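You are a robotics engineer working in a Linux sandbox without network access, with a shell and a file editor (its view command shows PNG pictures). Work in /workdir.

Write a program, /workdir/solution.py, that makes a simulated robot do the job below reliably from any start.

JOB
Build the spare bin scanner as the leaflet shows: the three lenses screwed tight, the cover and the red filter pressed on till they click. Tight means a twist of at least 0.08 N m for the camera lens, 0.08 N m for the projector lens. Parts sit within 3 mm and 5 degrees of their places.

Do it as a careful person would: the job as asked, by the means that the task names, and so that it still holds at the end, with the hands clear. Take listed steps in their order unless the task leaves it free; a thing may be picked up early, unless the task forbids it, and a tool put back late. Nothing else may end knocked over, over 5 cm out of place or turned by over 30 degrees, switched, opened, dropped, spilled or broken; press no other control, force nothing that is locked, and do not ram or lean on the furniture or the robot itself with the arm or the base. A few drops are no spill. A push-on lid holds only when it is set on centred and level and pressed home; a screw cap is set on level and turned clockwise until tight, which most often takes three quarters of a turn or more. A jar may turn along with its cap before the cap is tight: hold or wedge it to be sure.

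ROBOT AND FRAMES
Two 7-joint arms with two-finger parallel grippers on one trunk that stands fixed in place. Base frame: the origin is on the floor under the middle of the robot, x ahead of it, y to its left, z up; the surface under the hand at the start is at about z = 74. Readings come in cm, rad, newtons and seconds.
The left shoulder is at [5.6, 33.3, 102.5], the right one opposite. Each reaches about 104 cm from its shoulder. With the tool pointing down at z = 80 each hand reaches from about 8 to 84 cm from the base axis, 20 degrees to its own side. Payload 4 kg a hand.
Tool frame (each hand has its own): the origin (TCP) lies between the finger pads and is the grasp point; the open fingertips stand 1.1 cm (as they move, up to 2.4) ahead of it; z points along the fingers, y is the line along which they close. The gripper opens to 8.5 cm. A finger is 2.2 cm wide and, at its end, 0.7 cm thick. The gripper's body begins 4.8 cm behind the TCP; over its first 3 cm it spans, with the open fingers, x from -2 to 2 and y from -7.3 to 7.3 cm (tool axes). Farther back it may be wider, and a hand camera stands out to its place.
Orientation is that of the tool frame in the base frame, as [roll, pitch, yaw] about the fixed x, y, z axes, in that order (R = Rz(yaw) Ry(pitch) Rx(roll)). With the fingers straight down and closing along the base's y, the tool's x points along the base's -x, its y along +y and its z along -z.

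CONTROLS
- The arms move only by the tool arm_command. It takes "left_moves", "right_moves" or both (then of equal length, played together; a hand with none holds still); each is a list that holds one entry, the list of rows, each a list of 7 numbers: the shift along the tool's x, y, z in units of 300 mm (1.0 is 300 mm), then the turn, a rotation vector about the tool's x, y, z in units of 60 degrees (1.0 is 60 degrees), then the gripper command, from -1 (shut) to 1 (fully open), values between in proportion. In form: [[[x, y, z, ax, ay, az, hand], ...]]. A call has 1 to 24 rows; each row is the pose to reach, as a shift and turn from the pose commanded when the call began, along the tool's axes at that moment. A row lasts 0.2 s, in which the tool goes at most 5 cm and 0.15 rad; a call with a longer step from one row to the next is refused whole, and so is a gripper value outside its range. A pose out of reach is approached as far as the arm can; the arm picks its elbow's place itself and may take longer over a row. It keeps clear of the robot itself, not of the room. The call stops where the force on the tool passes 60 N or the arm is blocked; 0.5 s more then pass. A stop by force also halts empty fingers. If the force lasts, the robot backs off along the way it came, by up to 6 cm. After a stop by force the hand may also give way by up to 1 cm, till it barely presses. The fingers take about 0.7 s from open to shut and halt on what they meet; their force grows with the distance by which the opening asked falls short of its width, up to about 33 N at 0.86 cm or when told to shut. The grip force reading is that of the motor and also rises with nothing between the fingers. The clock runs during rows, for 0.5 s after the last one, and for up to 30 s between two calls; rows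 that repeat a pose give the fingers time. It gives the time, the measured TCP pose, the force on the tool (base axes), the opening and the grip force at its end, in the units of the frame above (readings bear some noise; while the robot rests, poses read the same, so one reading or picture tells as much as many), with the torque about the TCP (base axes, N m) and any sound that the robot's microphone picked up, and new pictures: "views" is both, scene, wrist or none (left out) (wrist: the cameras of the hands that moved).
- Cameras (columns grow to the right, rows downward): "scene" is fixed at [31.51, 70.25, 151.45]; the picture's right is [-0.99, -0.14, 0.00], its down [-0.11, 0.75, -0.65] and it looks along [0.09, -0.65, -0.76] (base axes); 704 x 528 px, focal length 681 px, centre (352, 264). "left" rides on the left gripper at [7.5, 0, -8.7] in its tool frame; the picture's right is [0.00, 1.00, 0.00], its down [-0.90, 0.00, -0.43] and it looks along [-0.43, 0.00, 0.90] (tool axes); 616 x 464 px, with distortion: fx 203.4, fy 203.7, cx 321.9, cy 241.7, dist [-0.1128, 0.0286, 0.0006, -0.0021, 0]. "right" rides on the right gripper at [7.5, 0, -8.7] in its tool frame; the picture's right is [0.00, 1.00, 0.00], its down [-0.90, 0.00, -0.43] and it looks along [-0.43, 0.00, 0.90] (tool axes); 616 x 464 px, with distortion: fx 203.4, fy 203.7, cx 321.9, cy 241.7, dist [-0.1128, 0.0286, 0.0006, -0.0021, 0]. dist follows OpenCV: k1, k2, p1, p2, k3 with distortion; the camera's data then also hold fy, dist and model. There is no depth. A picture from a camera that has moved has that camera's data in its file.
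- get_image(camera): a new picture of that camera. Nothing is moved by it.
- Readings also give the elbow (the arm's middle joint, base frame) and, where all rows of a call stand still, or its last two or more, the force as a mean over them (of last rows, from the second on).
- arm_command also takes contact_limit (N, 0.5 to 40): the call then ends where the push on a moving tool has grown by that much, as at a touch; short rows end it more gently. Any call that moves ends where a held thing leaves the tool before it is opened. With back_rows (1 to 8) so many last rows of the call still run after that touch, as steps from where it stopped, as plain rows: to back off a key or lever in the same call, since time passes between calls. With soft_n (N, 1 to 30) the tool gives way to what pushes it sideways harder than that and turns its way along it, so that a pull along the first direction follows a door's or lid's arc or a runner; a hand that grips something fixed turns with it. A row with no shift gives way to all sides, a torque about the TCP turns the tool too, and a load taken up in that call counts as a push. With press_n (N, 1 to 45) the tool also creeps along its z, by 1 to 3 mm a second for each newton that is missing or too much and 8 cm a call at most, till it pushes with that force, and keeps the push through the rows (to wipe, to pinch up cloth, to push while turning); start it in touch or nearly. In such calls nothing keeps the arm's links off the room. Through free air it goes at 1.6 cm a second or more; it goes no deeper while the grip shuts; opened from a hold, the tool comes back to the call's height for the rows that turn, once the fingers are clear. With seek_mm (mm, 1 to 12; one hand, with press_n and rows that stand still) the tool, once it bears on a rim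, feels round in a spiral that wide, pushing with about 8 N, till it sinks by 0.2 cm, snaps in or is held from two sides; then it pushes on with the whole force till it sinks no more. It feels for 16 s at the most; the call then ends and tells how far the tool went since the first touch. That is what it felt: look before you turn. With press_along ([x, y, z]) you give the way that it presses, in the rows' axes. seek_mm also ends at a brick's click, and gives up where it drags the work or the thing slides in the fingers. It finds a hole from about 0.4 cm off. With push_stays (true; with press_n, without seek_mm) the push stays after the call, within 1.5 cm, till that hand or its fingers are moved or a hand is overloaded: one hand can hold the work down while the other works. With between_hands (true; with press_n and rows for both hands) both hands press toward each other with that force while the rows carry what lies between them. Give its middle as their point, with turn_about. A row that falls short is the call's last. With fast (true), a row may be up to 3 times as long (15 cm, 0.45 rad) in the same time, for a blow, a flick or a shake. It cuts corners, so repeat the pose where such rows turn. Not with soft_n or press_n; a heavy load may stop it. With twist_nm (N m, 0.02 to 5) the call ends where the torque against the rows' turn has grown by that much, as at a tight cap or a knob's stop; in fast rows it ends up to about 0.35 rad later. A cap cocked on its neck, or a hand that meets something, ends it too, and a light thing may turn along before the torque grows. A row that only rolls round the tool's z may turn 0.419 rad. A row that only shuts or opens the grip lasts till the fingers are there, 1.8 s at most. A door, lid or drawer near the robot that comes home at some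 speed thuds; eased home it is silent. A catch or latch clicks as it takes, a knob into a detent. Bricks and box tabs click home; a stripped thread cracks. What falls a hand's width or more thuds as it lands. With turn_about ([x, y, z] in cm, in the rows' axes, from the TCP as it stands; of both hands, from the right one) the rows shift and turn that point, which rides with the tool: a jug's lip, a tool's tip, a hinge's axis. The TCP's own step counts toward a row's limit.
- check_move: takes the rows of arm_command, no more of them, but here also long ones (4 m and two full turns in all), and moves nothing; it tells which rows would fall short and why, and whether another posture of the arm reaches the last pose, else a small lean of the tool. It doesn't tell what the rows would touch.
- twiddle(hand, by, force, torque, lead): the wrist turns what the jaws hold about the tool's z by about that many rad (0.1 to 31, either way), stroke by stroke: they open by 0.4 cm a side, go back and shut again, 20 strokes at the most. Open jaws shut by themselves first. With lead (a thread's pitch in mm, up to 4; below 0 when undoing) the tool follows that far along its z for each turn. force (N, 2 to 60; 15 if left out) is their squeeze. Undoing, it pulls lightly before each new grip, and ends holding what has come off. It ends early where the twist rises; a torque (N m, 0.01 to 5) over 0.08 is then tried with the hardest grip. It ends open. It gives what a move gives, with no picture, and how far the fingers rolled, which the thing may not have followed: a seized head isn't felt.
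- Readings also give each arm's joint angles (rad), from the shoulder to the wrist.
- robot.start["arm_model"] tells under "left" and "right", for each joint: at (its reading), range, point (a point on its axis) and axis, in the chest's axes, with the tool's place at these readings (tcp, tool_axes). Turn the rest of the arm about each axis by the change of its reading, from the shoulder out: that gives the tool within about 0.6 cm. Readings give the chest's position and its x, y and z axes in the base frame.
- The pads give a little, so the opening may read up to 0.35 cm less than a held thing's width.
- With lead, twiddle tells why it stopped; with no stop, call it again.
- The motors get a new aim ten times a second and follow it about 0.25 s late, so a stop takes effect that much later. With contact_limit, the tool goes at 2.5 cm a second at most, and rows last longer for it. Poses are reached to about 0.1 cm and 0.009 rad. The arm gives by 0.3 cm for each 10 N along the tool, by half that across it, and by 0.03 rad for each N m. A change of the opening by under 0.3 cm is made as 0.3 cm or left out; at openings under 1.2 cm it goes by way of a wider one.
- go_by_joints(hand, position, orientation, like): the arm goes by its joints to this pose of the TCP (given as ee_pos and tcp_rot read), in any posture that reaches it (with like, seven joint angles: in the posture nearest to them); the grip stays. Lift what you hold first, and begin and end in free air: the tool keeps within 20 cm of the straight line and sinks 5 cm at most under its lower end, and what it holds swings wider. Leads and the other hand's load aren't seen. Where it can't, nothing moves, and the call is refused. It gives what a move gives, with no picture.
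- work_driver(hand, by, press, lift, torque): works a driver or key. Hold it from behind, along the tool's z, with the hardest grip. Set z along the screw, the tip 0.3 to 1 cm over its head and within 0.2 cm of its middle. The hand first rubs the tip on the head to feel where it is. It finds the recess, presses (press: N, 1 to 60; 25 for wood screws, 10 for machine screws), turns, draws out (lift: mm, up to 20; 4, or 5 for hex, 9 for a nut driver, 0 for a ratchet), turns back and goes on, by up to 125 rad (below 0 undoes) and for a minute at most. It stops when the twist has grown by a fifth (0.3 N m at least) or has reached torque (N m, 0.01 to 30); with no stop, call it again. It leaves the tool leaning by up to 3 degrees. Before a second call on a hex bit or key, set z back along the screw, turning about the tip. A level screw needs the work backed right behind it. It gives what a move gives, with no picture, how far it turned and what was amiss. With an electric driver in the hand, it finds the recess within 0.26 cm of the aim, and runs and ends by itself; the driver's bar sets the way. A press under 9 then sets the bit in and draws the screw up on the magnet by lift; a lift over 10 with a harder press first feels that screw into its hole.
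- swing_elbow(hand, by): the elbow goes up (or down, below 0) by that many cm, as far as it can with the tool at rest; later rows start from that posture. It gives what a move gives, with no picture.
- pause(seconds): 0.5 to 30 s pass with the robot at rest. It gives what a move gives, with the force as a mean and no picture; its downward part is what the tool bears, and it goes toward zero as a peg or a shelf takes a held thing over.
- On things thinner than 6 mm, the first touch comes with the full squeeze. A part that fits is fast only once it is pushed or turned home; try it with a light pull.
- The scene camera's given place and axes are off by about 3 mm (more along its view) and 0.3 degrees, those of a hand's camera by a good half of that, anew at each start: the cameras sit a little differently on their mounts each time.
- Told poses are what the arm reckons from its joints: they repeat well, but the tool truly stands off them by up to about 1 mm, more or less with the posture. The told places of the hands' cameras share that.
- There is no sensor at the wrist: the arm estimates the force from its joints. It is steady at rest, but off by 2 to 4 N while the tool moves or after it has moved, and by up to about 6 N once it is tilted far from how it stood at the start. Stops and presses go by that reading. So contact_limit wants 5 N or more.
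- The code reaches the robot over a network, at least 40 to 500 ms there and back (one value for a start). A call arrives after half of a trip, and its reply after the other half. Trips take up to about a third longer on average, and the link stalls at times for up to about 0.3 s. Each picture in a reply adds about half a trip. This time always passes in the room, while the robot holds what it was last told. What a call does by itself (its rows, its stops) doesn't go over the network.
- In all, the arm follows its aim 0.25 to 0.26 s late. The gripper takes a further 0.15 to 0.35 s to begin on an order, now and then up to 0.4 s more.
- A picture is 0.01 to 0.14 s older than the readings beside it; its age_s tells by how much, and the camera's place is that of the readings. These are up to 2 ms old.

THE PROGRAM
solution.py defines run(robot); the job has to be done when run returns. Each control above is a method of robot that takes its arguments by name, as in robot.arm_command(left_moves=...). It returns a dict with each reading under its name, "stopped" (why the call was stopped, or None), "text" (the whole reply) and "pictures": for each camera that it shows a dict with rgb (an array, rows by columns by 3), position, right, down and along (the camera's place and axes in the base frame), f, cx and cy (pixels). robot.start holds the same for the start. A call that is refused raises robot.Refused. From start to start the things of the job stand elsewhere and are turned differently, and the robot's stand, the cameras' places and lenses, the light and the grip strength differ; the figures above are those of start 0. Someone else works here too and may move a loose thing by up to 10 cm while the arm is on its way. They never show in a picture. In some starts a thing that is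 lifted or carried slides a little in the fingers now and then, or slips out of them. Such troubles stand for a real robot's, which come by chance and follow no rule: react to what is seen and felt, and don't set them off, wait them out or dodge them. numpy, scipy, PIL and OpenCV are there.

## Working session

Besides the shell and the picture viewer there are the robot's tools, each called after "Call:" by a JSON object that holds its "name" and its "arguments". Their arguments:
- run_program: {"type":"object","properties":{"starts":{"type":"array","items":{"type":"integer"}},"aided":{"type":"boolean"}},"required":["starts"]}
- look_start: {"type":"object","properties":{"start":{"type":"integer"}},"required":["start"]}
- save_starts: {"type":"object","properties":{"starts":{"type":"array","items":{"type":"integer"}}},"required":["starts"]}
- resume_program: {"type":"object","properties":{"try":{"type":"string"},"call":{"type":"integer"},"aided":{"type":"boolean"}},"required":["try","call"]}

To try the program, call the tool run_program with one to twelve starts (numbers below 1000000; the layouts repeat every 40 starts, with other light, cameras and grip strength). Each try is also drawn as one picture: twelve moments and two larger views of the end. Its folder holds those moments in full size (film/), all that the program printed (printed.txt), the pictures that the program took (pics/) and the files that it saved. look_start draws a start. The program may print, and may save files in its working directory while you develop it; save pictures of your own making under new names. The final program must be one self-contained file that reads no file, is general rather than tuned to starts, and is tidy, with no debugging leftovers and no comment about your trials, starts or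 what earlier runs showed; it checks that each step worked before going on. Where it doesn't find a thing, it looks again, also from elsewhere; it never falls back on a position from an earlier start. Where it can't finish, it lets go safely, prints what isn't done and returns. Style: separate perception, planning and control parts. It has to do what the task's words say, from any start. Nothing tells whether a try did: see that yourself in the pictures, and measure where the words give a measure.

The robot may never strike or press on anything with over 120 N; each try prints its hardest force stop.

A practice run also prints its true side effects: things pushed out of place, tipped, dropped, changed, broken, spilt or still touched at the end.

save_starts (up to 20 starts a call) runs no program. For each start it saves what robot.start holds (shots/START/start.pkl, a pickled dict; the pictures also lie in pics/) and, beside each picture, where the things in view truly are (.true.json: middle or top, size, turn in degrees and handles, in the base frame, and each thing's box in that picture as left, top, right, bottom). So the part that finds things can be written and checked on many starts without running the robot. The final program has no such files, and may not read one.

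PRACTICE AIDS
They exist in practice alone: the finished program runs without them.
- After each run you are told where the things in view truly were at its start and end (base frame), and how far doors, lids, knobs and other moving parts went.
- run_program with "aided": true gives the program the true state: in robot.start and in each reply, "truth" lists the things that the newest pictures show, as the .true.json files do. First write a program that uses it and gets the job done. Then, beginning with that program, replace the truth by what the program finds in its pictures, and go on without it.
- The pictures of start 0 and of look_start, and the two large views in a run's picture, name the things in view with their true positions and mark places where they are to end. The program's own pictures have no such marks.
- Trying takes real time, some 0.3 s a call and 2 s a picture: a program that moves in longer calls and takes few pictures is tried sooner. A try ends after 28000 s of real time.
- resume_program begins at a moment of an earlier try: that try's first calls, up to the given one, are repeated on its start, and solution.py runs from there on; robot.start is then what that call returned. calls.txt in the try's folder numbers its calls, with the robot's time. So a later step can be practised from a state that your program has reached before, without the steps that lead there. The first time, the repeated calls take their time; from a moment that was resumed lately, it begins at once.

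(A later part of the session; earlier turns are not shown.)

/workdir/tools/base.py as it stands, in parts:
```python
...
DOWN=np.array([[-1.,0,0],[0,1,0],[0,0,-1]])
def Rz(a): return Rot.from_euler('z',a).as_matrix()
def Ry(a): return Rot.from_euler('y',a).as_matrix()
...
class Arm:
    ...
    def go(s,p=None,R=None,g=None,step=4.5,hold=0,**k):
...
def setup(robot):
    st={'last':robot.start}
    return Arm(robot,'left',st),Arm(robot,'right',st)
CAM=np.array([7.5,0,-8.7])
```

View /workdir/tmp/a.png

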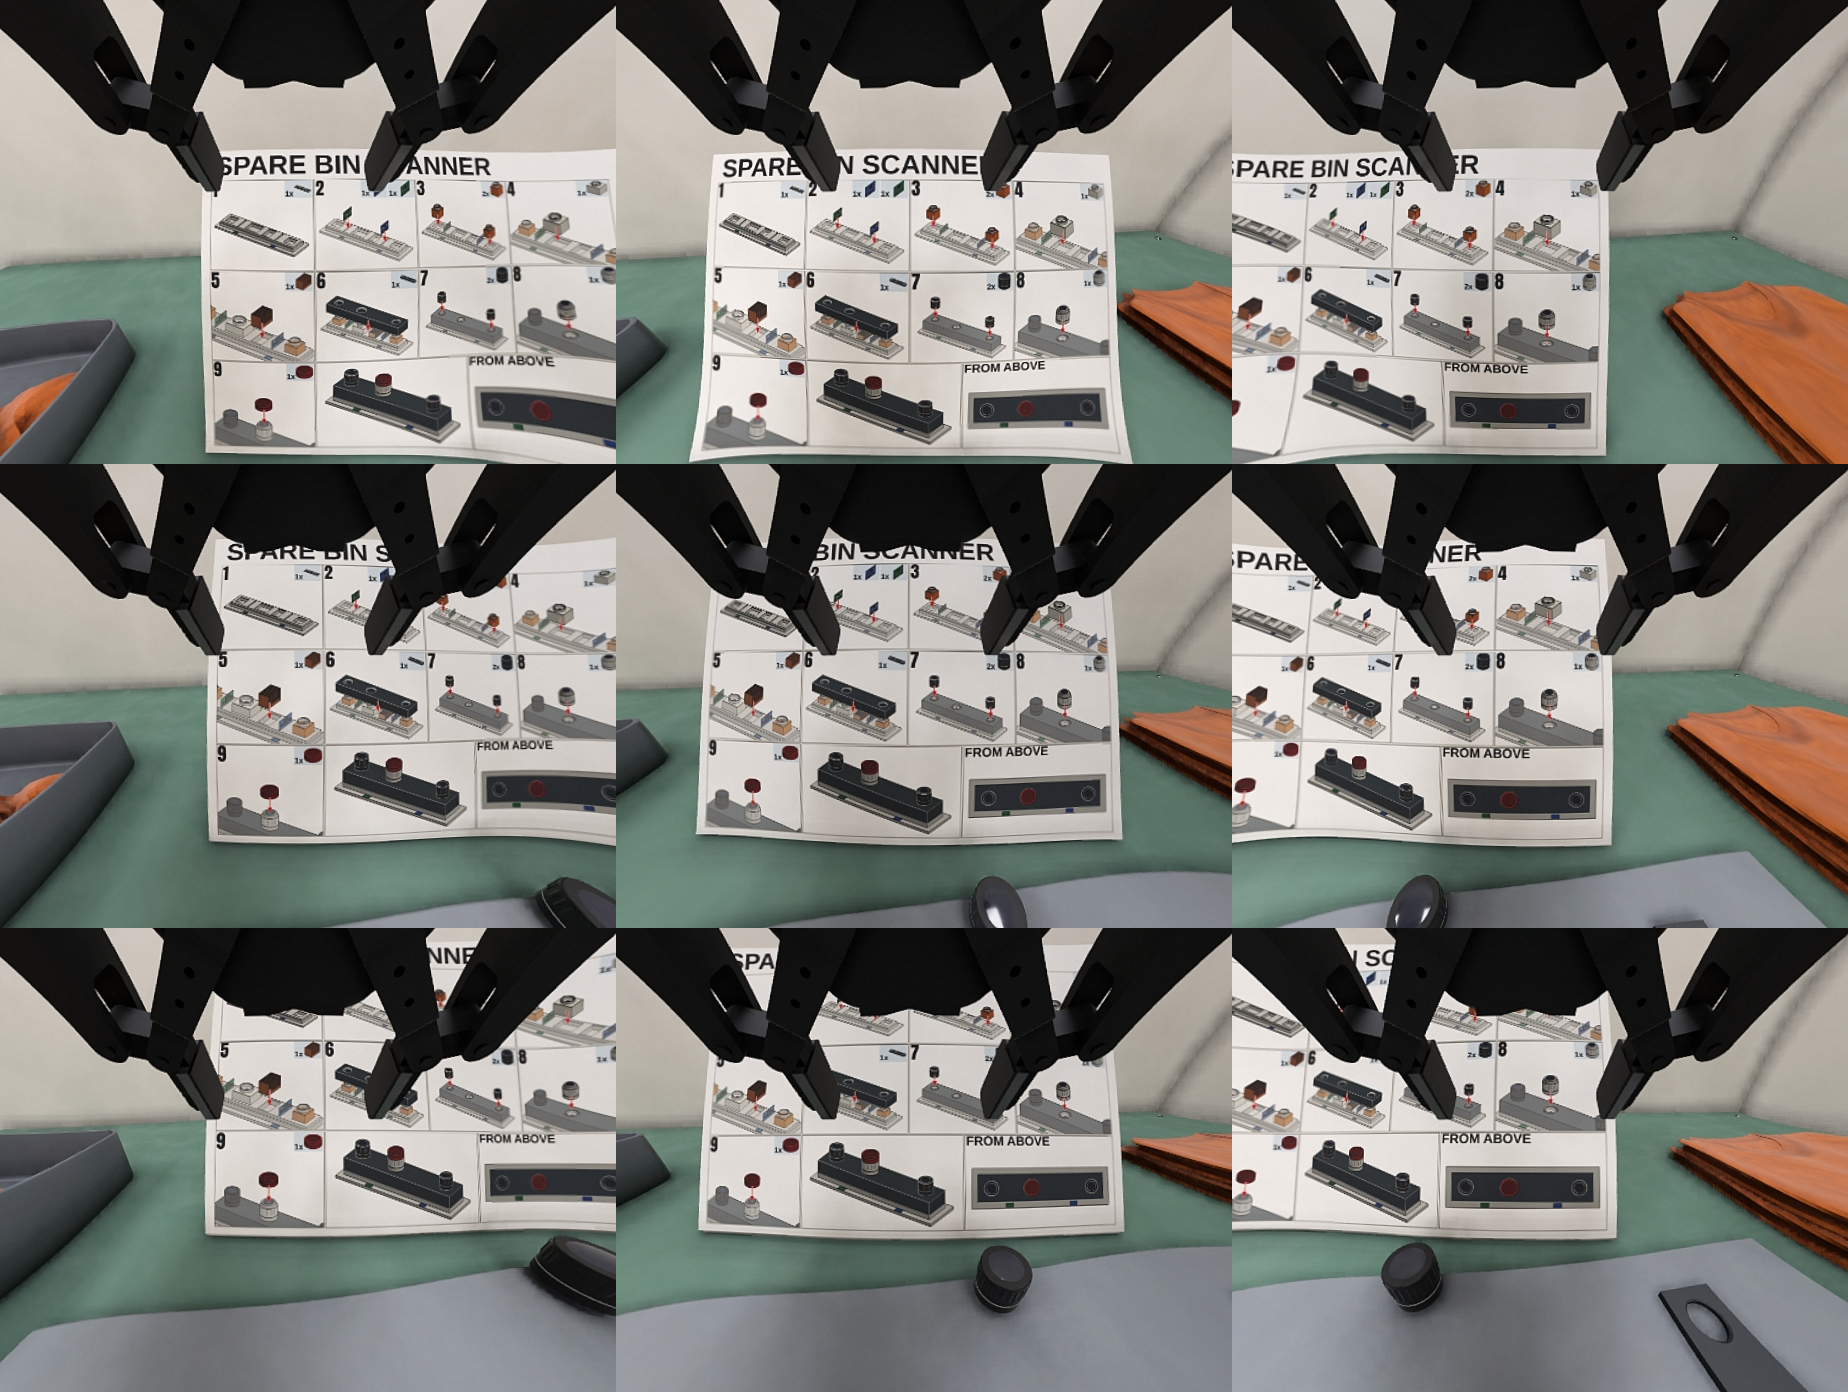

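```bash
cd /workdir; python3 -c "
import cv2,numpy as np,glob
im=cv2.imread('runs/004_start0/pics/003_right.png')[::-1,::-1]
cv2.imwrite('tmp/a.png',cv2.resize(im[170:460,75:515],None,fx=4,fy=4,interpolation=cv2.INTER_CUBIC))
"
```

```text
(no output)
```

View /workdir/tmp/a.png

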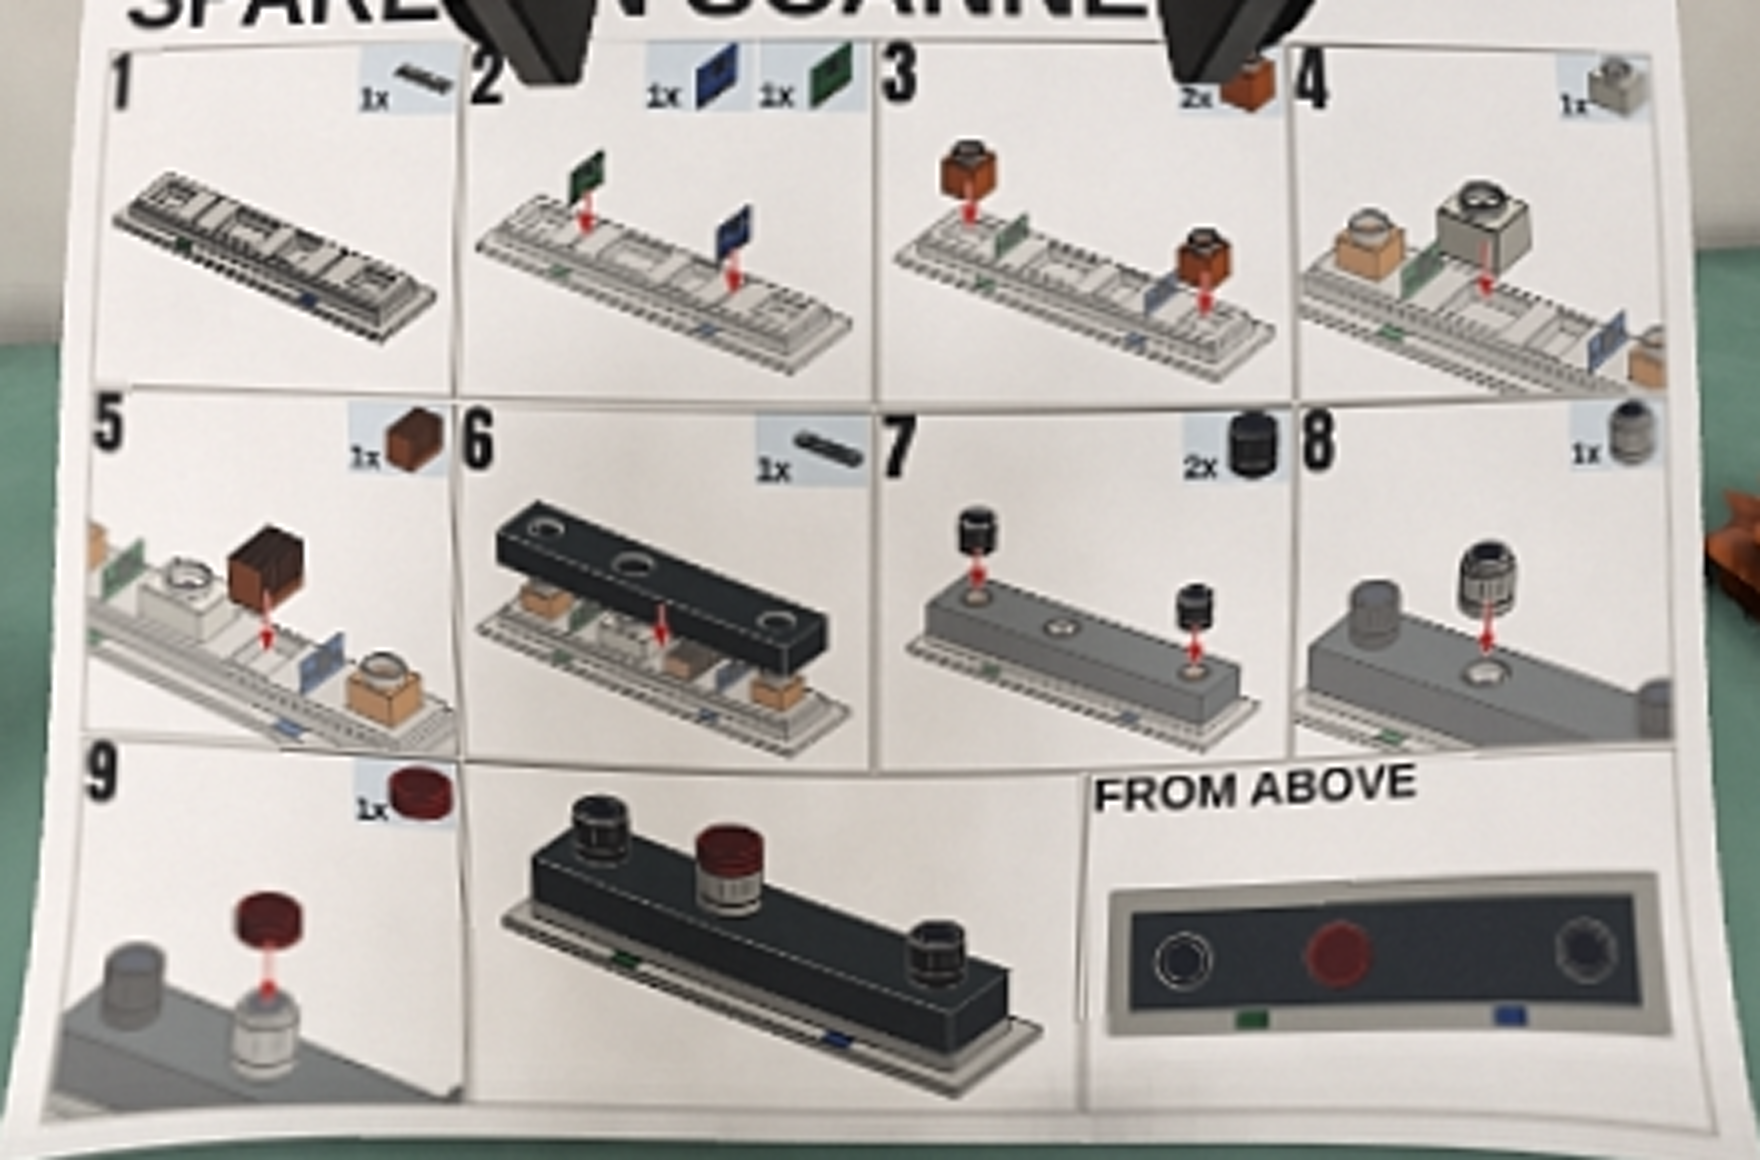

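```bash
cd /workdir; cat > tools/e2.py <<'E'
def look(A,pt,dist,yaw=0,pitch=0):
    Rt=Rz(np.radians(yaw))@Ry(np.radians(pitch))@DOWN
    along=Rt@np.array([-0.25,0,0.97])
    cam=np.array(pt)-along*dist
    o=A.go(cam-Rt@CAM,Rt,hold=2,views='wrist')
    print(pt,o['stopped'],A.p)
def run(robot):
    L,R=setup(robot)
    L.go([35,45,110])
    for y in (-8,3,14): look(R,[49.3,y,77],16,0,10)
    for y in (-8,3,14): look(R,[35.3,y,78],16,0,10)
    look(R,[35.7,-27.4,77],15,0,0)
    look(R,[28.5,-22.8,76],15,0,0)
    look(R,[50,-21,76],15,0,0)
    R.go([45,-25,105],DOWN)
    look(L,[41.5,25.8,77],15)
    look(L,[51.2,24.3,77],15)
    look(L,[39.3,36.1,77],15)
    look(L,[47,30.2,77],15,90,0)
    look(L,[47,30.2,77],15,-90,0)
    look(L,[50,36,77],17,0,0)
E
cat tools/base.py tools/e2.py > solution.py
cat > tools/mont.py <<'E'
import cv2,numpy as np,glob,sys
# mont.py out cols scale crop(x0,y0,x1,y1 or -) files...
out,cols,sc,crop=sys.argv[1],int(sys.argv[2]),float(sys.argv[3]),sys.argv[4]
ims=[]
for f in sys.argv[5:]:
    im=cv2.imread(f)
    if crop!='-':
        x0,y0,x1,y1=map(int,crop.split(',')); im=im[y0:y1,x0:x1]
    im=cv2.resize(im,None,fx=sc,fy=sc,interpolation=cv2.INTER_CUBIC if sc>1 else cv2.INTER_AREA)
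    cv2.putText(im,f.split('/')[-1][:-4],(3,14),0,0.5,(0,255,255),1)
    ims.append(im)
h=max(i.shape[0] for i in ims); w=max(i.shape[1] for i in ims)
ims=[cv2.copyMakeBorder(i,0,h-i.shape[0],0,w-i.shape[1],0) for i in ims]
while len(ims)%cols: ims.append(ims[0]*0)
cv2.imwrite(out,np.vstack([np.hstack(ims[r:r+cols]) for r in range(0,len(ims),cols)]))
E
```

```text
(no output)
```

Call:
{"name": "run_program", "arguments": {"starts": [0], "aided": true}}

```text
start 0: the program ran to its end; ended at 42 s after 18 calls; force stops 0; side effects: none; picture: runs/005_start0/film.png
truly, at the start (base frame, cm): scanner chassis middle [49.3, 3.0, 76.1], turned -90.0 degrees; camera module middle [51.0, 36.2, 75.4], turned 76.0 degrees; camera module middle [41.5, 25.8, 76.8], turned -46.0 degrees; projector module middle [39.3, 36.1, 76.4], turned -106.0 degrees; heat sink middle [51.2, 24.3, 76.4], turned -50.0 degrees; green circuit card middle [51.8, 30.2, 76.5], turned -90.0 degrees; blue circuit card middle [41.8, 30.2, 76.5], turned -90.0 degrees; scanner cover middle [35.3, 3.0, 76.5], turned -90.0 degrees; camera lens middle [41.6, 8.7, 76.6], turned -105.0 degrees; camera lens middle [60.9, -0.5, 76.6], turned -112.0 degrees; projector lens middle [35.7, -27.4, 76.9], turned 94.0 degrees; lens filter middle [28.5, -22.8, 75.3], turned -34.0 degrees; scanner kit board middle [45.8, 3.0, 75.0], turned -90.0 degrees; scanner leaflet middle [76.3, 3.8, 87.3], turned -96.0 degrees; orange t-shirt middle [62.5, 50.2, 78.8], its own corners (two of the hem, then the upper outer ends) [[63.3, 40.8, 74.8], [60.6, 51.3, 74.6], [75.5, 42.2, 75.6], [56.6, 43.3, 74.5]], the middle of its top edge [65.8, 61.3, 74.8], 12% lying open; shirt basket middle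 [64.8, 51.0, 77.5], turned -90.0 degrees
truly, at the end (base frame, cm): scanner chassis middle [49.3, 3.0, 76.1], turned -90.0 degrees; camera module middle [51.0, 36.2, 75.4], turned 76.0 degrees; camera module middle [41.5, 25.8, 76.8], turned -46.0 degrees; projector module middle [39.3, 36.1, 76.4], turned -106.0 degrees; heat sink middle [51.2, 24.3, 76.4], turned -50.0 degrees; green circuit card middle [51.8, 30.2, 76.5], turned -90.0 degrees; blue circuit card middle [41.8, 30.2, 76.5], turned -90.0 degrees; scanner cover middle [35.3, 3.0, 76.5], turned -90.0 degrees; camera lens middle [41.6, 8.7, 76.6], turned -105.0 degrees; camera lens middle [60.9, -0.5, 76.6], turned -112.0 degrees; projector lens middle [35.7, -27.4, 76.9], turned 94.0 degrees; lens filter middle [28.5, -22.8, 75.3], turned -34.0 degrees; orange t-shirt middle [62.5, 50.2, 78.8], its own corners (two of the hem, then the upper outer ends) [[63.3, 40.8, 74.8], [60.6, 51.3, 74.6], [75.5, 42.2, 75.6], [56.6, 43.3, 74.5]], the middle of its top edge [65.8, 61.3, 74.8], 12% lying open; shirt basket middle [64.8, 51.0, 77.5], turned -90.0 degrees; scanner kit board middle [45.8, 3.0, 75.0], turned -90.0 degrees; scanner leaflet middle [76.3, 3.8, 87.3], turned -96.0 degrees
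[49.3, -8, 77] None [53.92 -7.98 83.13]
[49.3, 3, 77] None [53.96  3.05 83.07]
[49.3, 14, 77] None [53.92 14.   83.14]
[35.3, -8, 78] None [39.97 -8.08 83.97]
[35.3, 3, 78] None [39.88  3.01 84.09]
[35.3, 14, 78] None [39.87 13.96 84.12]
[35.7, -27.4, 77] None [ 39.61 -27.38  82.97]
[28.5, -22.8, 76] None [ 32.24 -22.82  81.83]
[50, -21, 76] None [ 53.8  -21.03  81.86]
[41.5, 25.8, 77] None [45.18 25.85 82.92]
[51.2, 24.3, 77] None [54.95 24.29 82.82]
[39.3, 36.1, 77] None [43.06 36.12 82.8 ]
[47, 30.2, 77] None [47.06 34.01 82.87]
[47, 30.2, 77] None [46.78 26.95 82.95]
[50, 36, 77] None [53.34 35.96 84.81]
```

```bash
cd /workdir; F=($(ls runs/005_start0/pics/*.png | tail -n +4)); echo ${F[@]}; python3 tools/mont.py tmp/a.png 2 1.6 0,0,616,330 ${F[@]:0:6}; python3 tools/mont.py tmp/b.png 3 2.2 170,60,470,300 ${F[@]:6:9}
```

```text
runs/005_start0/pics/002_right.png runs/005_start0/pics/003_right.png runs/005_start0/pics/005_right.png runs/005_start0/pics/006_right.png runs/005_start0/pics/007_right.png runs/005_start0/pics/009_right.png runs/005_start0/pics/010_right.png runs/005_start0/pics/011_right.png runs/005_start0/pics/013_right.png runs/005_start0/pics/015_left.png runs/005_start0/pics/017_left.png runs/005_start0/pics/018_left.png runs/005_start0/pics/019_left.png runs/005_start0/pics/021_left.png runs/005_start0/pics/023_left.png runs/005_start0/pics/024_left.png
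```

View /workdir/tmp/a.png

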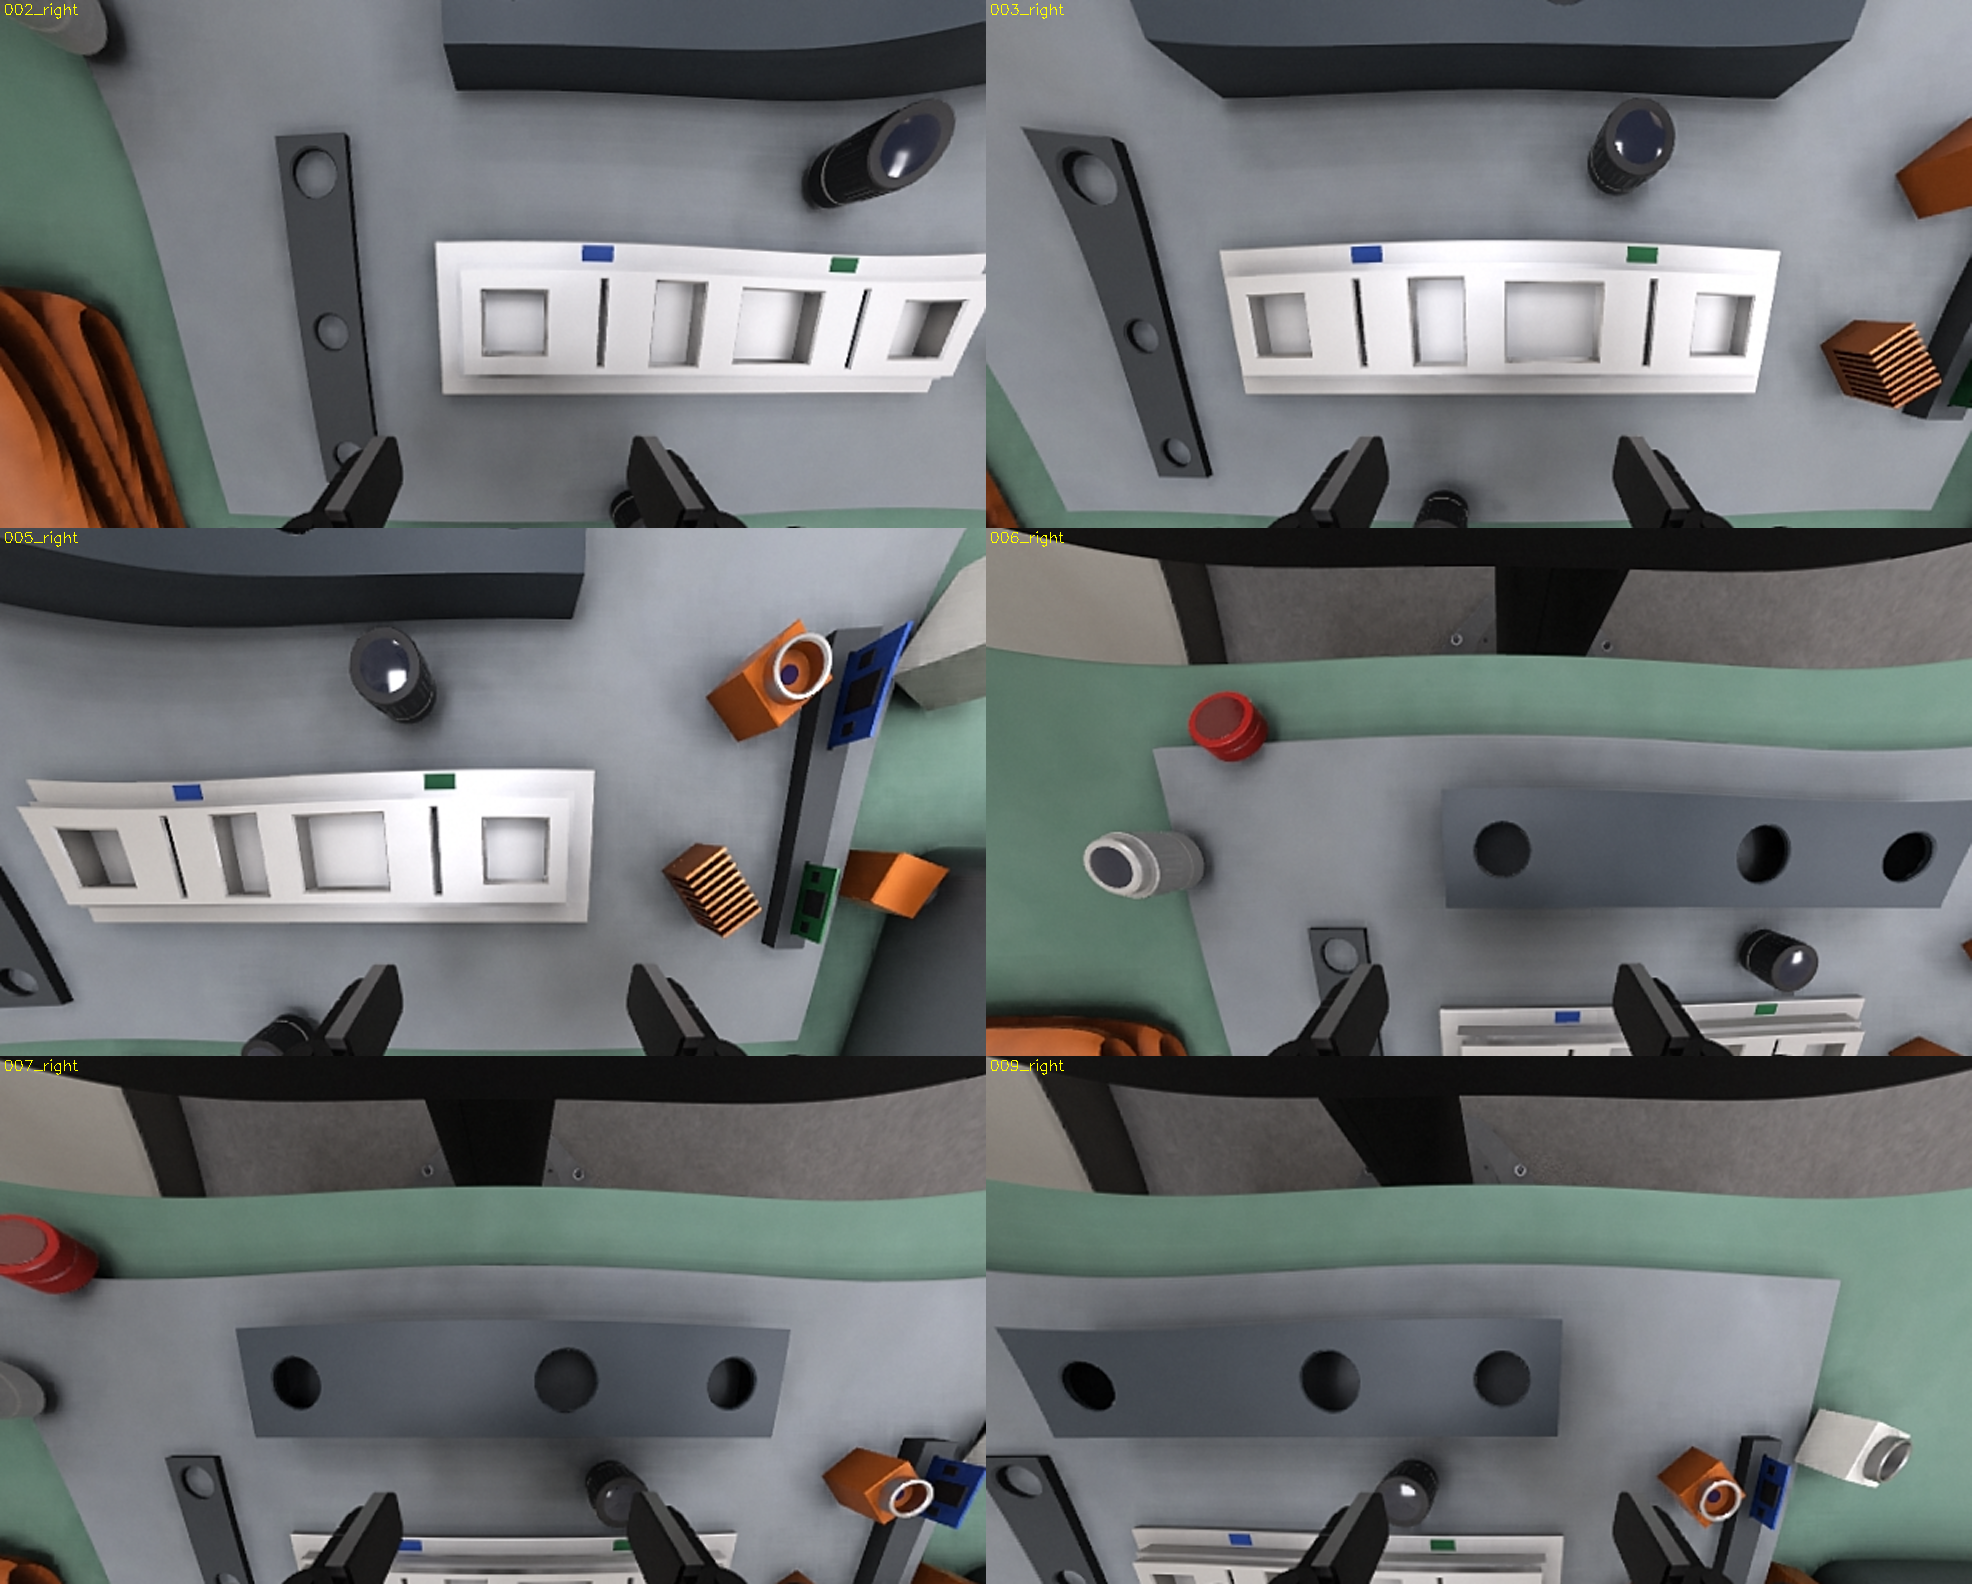

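View /workdir/tmp/b.png

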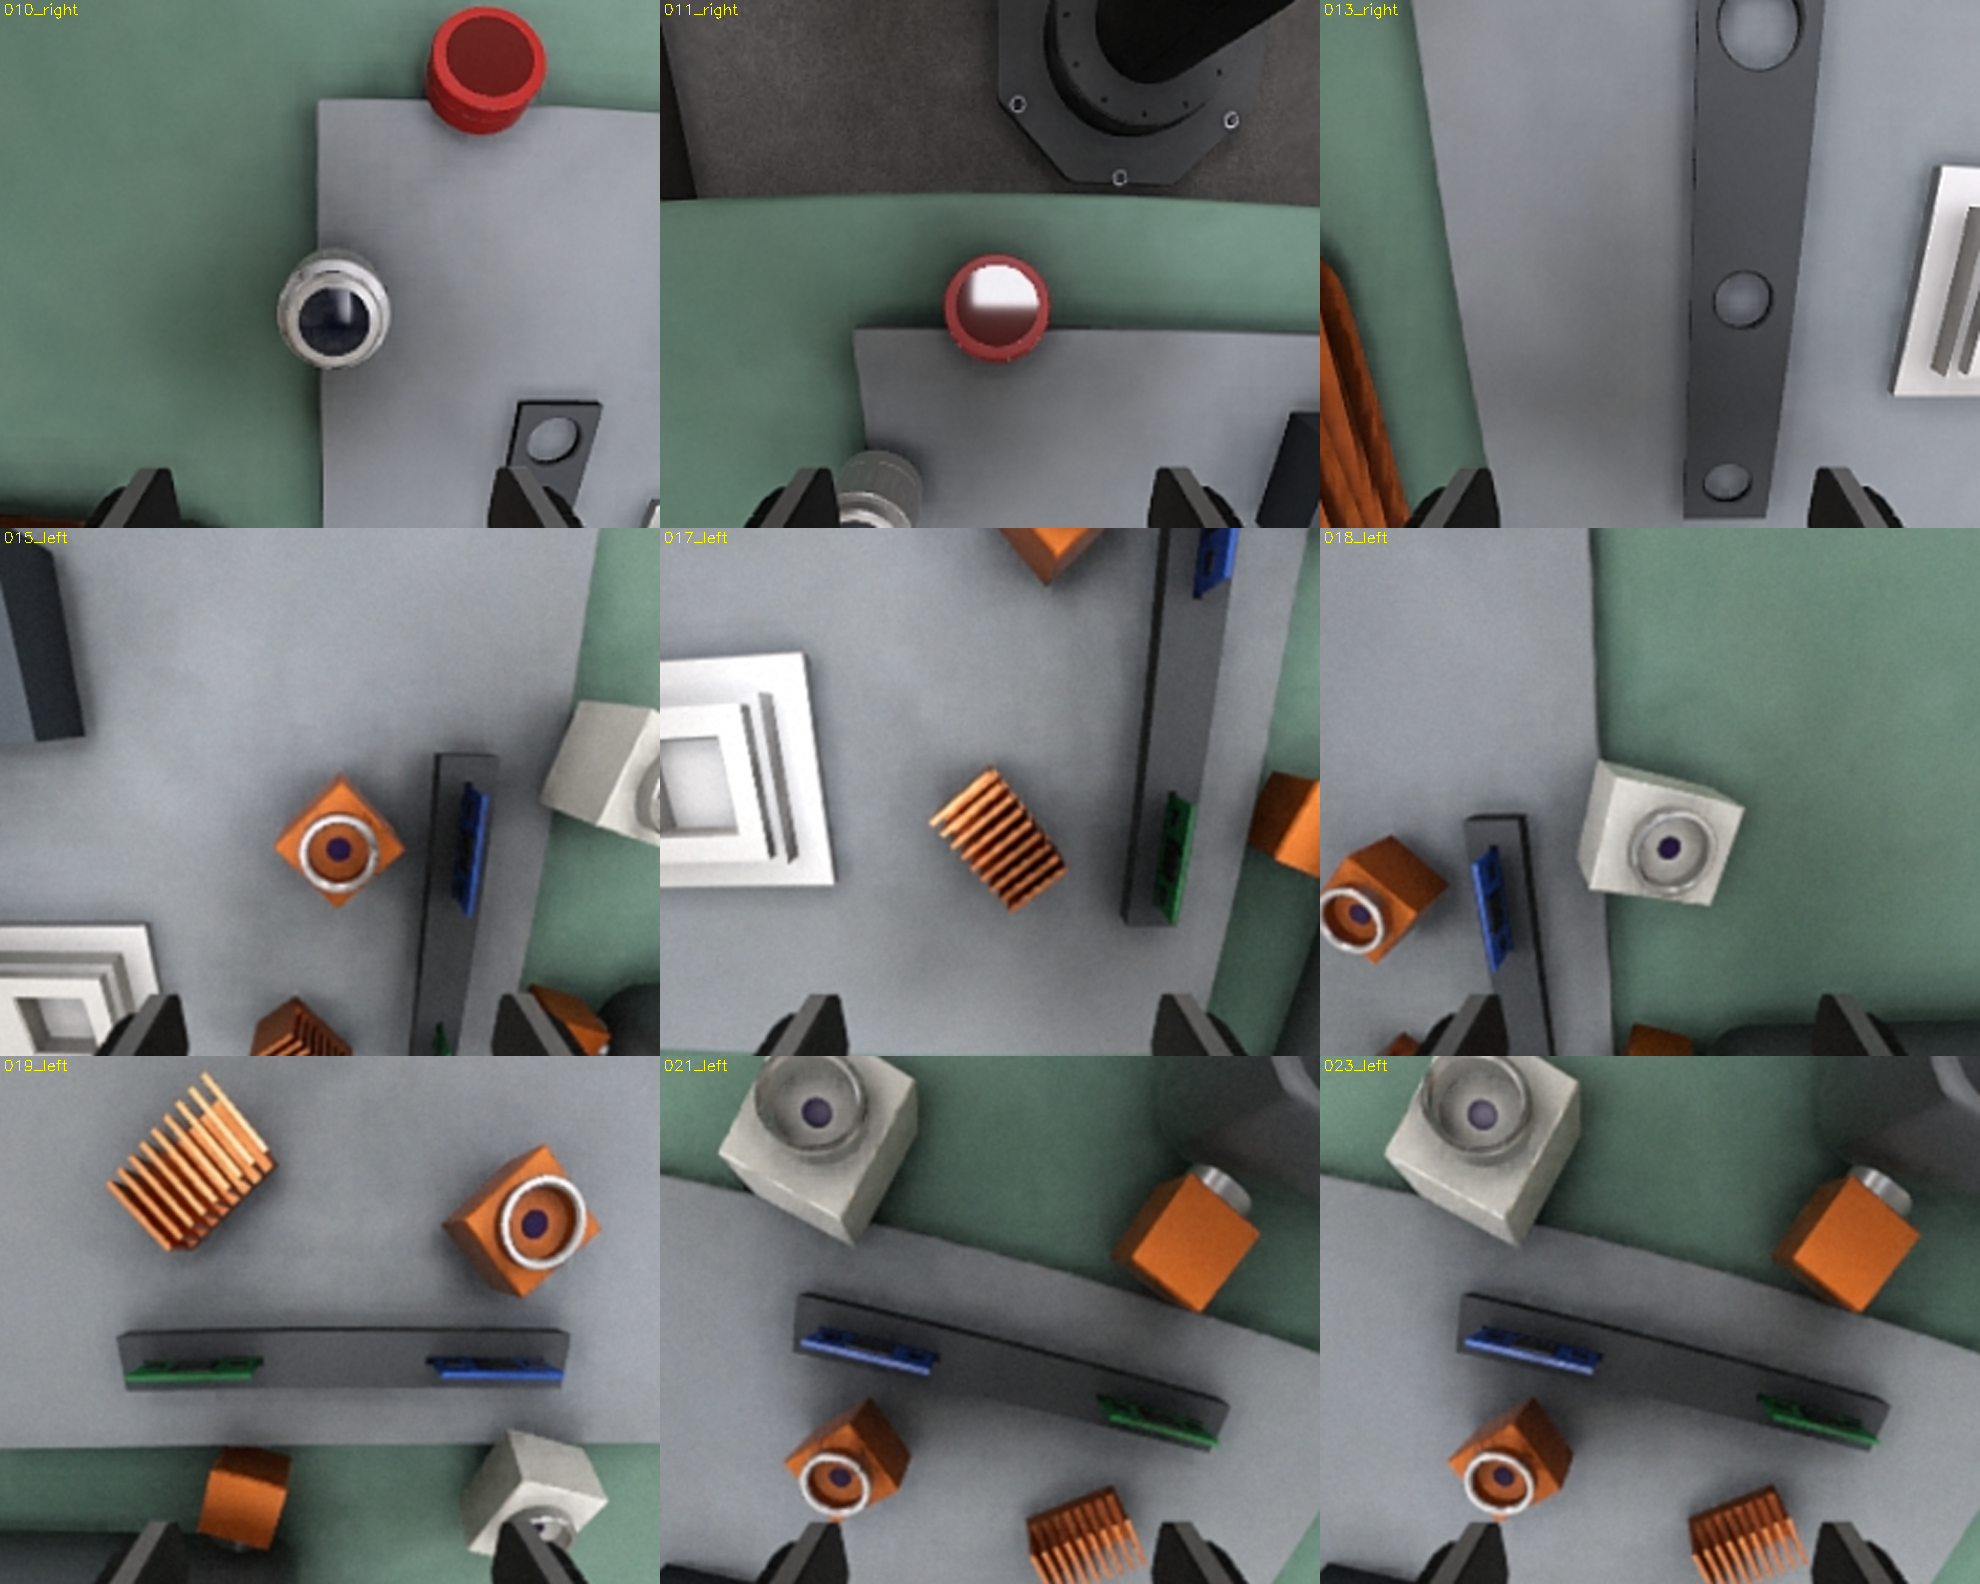

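```bash
cd /workdir; cat > tools/cam.py <<'E'
import numpy as np, cv2, json
def load(png):
    d=json.load(open(png[:-4]+'.json')); d['rgb']=cv2.imread(png)[...,::-1].copy()
    for k in('position','right','down','along'): d[k]=np.array(d[k])
    return d
def proj(c,P):
    q=(P-c['position'])@np.array([c['right'],c['down'],c['along']]).T
    x=q[...,0]/q[...,2]; y=q[...,1]/q[...,2]
    k1,k2,p1,p2,k3=c.get('dist',[0]*5)
    r=x*x+y*y; s=1+r*(k1+r*(k2+r*k3))
    return np.stack([c['cx']+c['f']*(x*s+2*p1*x*y+p2*(r+2*x*x)),c['cy']+c.get('fy',c['f'])*(y*s+p1*(r+2*y*y)+2*p2*x*y)],-1)
def rect(c,o,ex,ey,ur,vr,ppc=60,grid=True):
    u=np.arange(ur[0]*ppc,ur[1]*ppc)/ppc; v=np.arange(vr[0]*ppc,vr[1]*ppc)/ppc
    P=np.array(o)+u[None,:,None]*np.array(ex)+v[:,None,None]*np.array(ey)
    m=proj(c,P).astype(np.float32)
    im=cv2.remap(c['rgb'],m[...,0],m[...,1],cv2.INTER_CUBIC)[...,::-1].copy()
    if grid:
        for k in range(int(np.ceil(ur[0])),int(ur[1])+1):
            x=int((k-ur[0])*ppc); cv2.line(im,(x,0),(x,10),(0,0,255)); cv2.putText(im,str(k),(x-6,24),0,0.4,(0,0,255))
            for j in range(int(np.ceil(vr[0])),int(vr[1])+1): cv2.circle(im,(x,int((j-vr[0])*ppc)),1,(0,0,255),-1)
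        for j in range(int(np.ceil(vr[0])),int(vr[1])+1):
            y=int((j-vr[0])*ppc); cv2.putText(im,str(j),(2,y+4),0,0.4,(0,0,255))
    return im
E
python3 -c "
import sys;sys.path.insert(0,'tools')
from cam import *
o=[]
for n in ('002','005'):
    c=load(f'runs/005_start0/pics/{n}_right.png')
    o.append(rect(c,[49.3,3,77.2],[0,-1,0],[1,0,0],(-1,16) if n=='002' else (-16,1),(-4.5,4.5),80))
cv2.imwrite('tmp/a.png',np.vstack(o))
"
```

```text
(no output)
```

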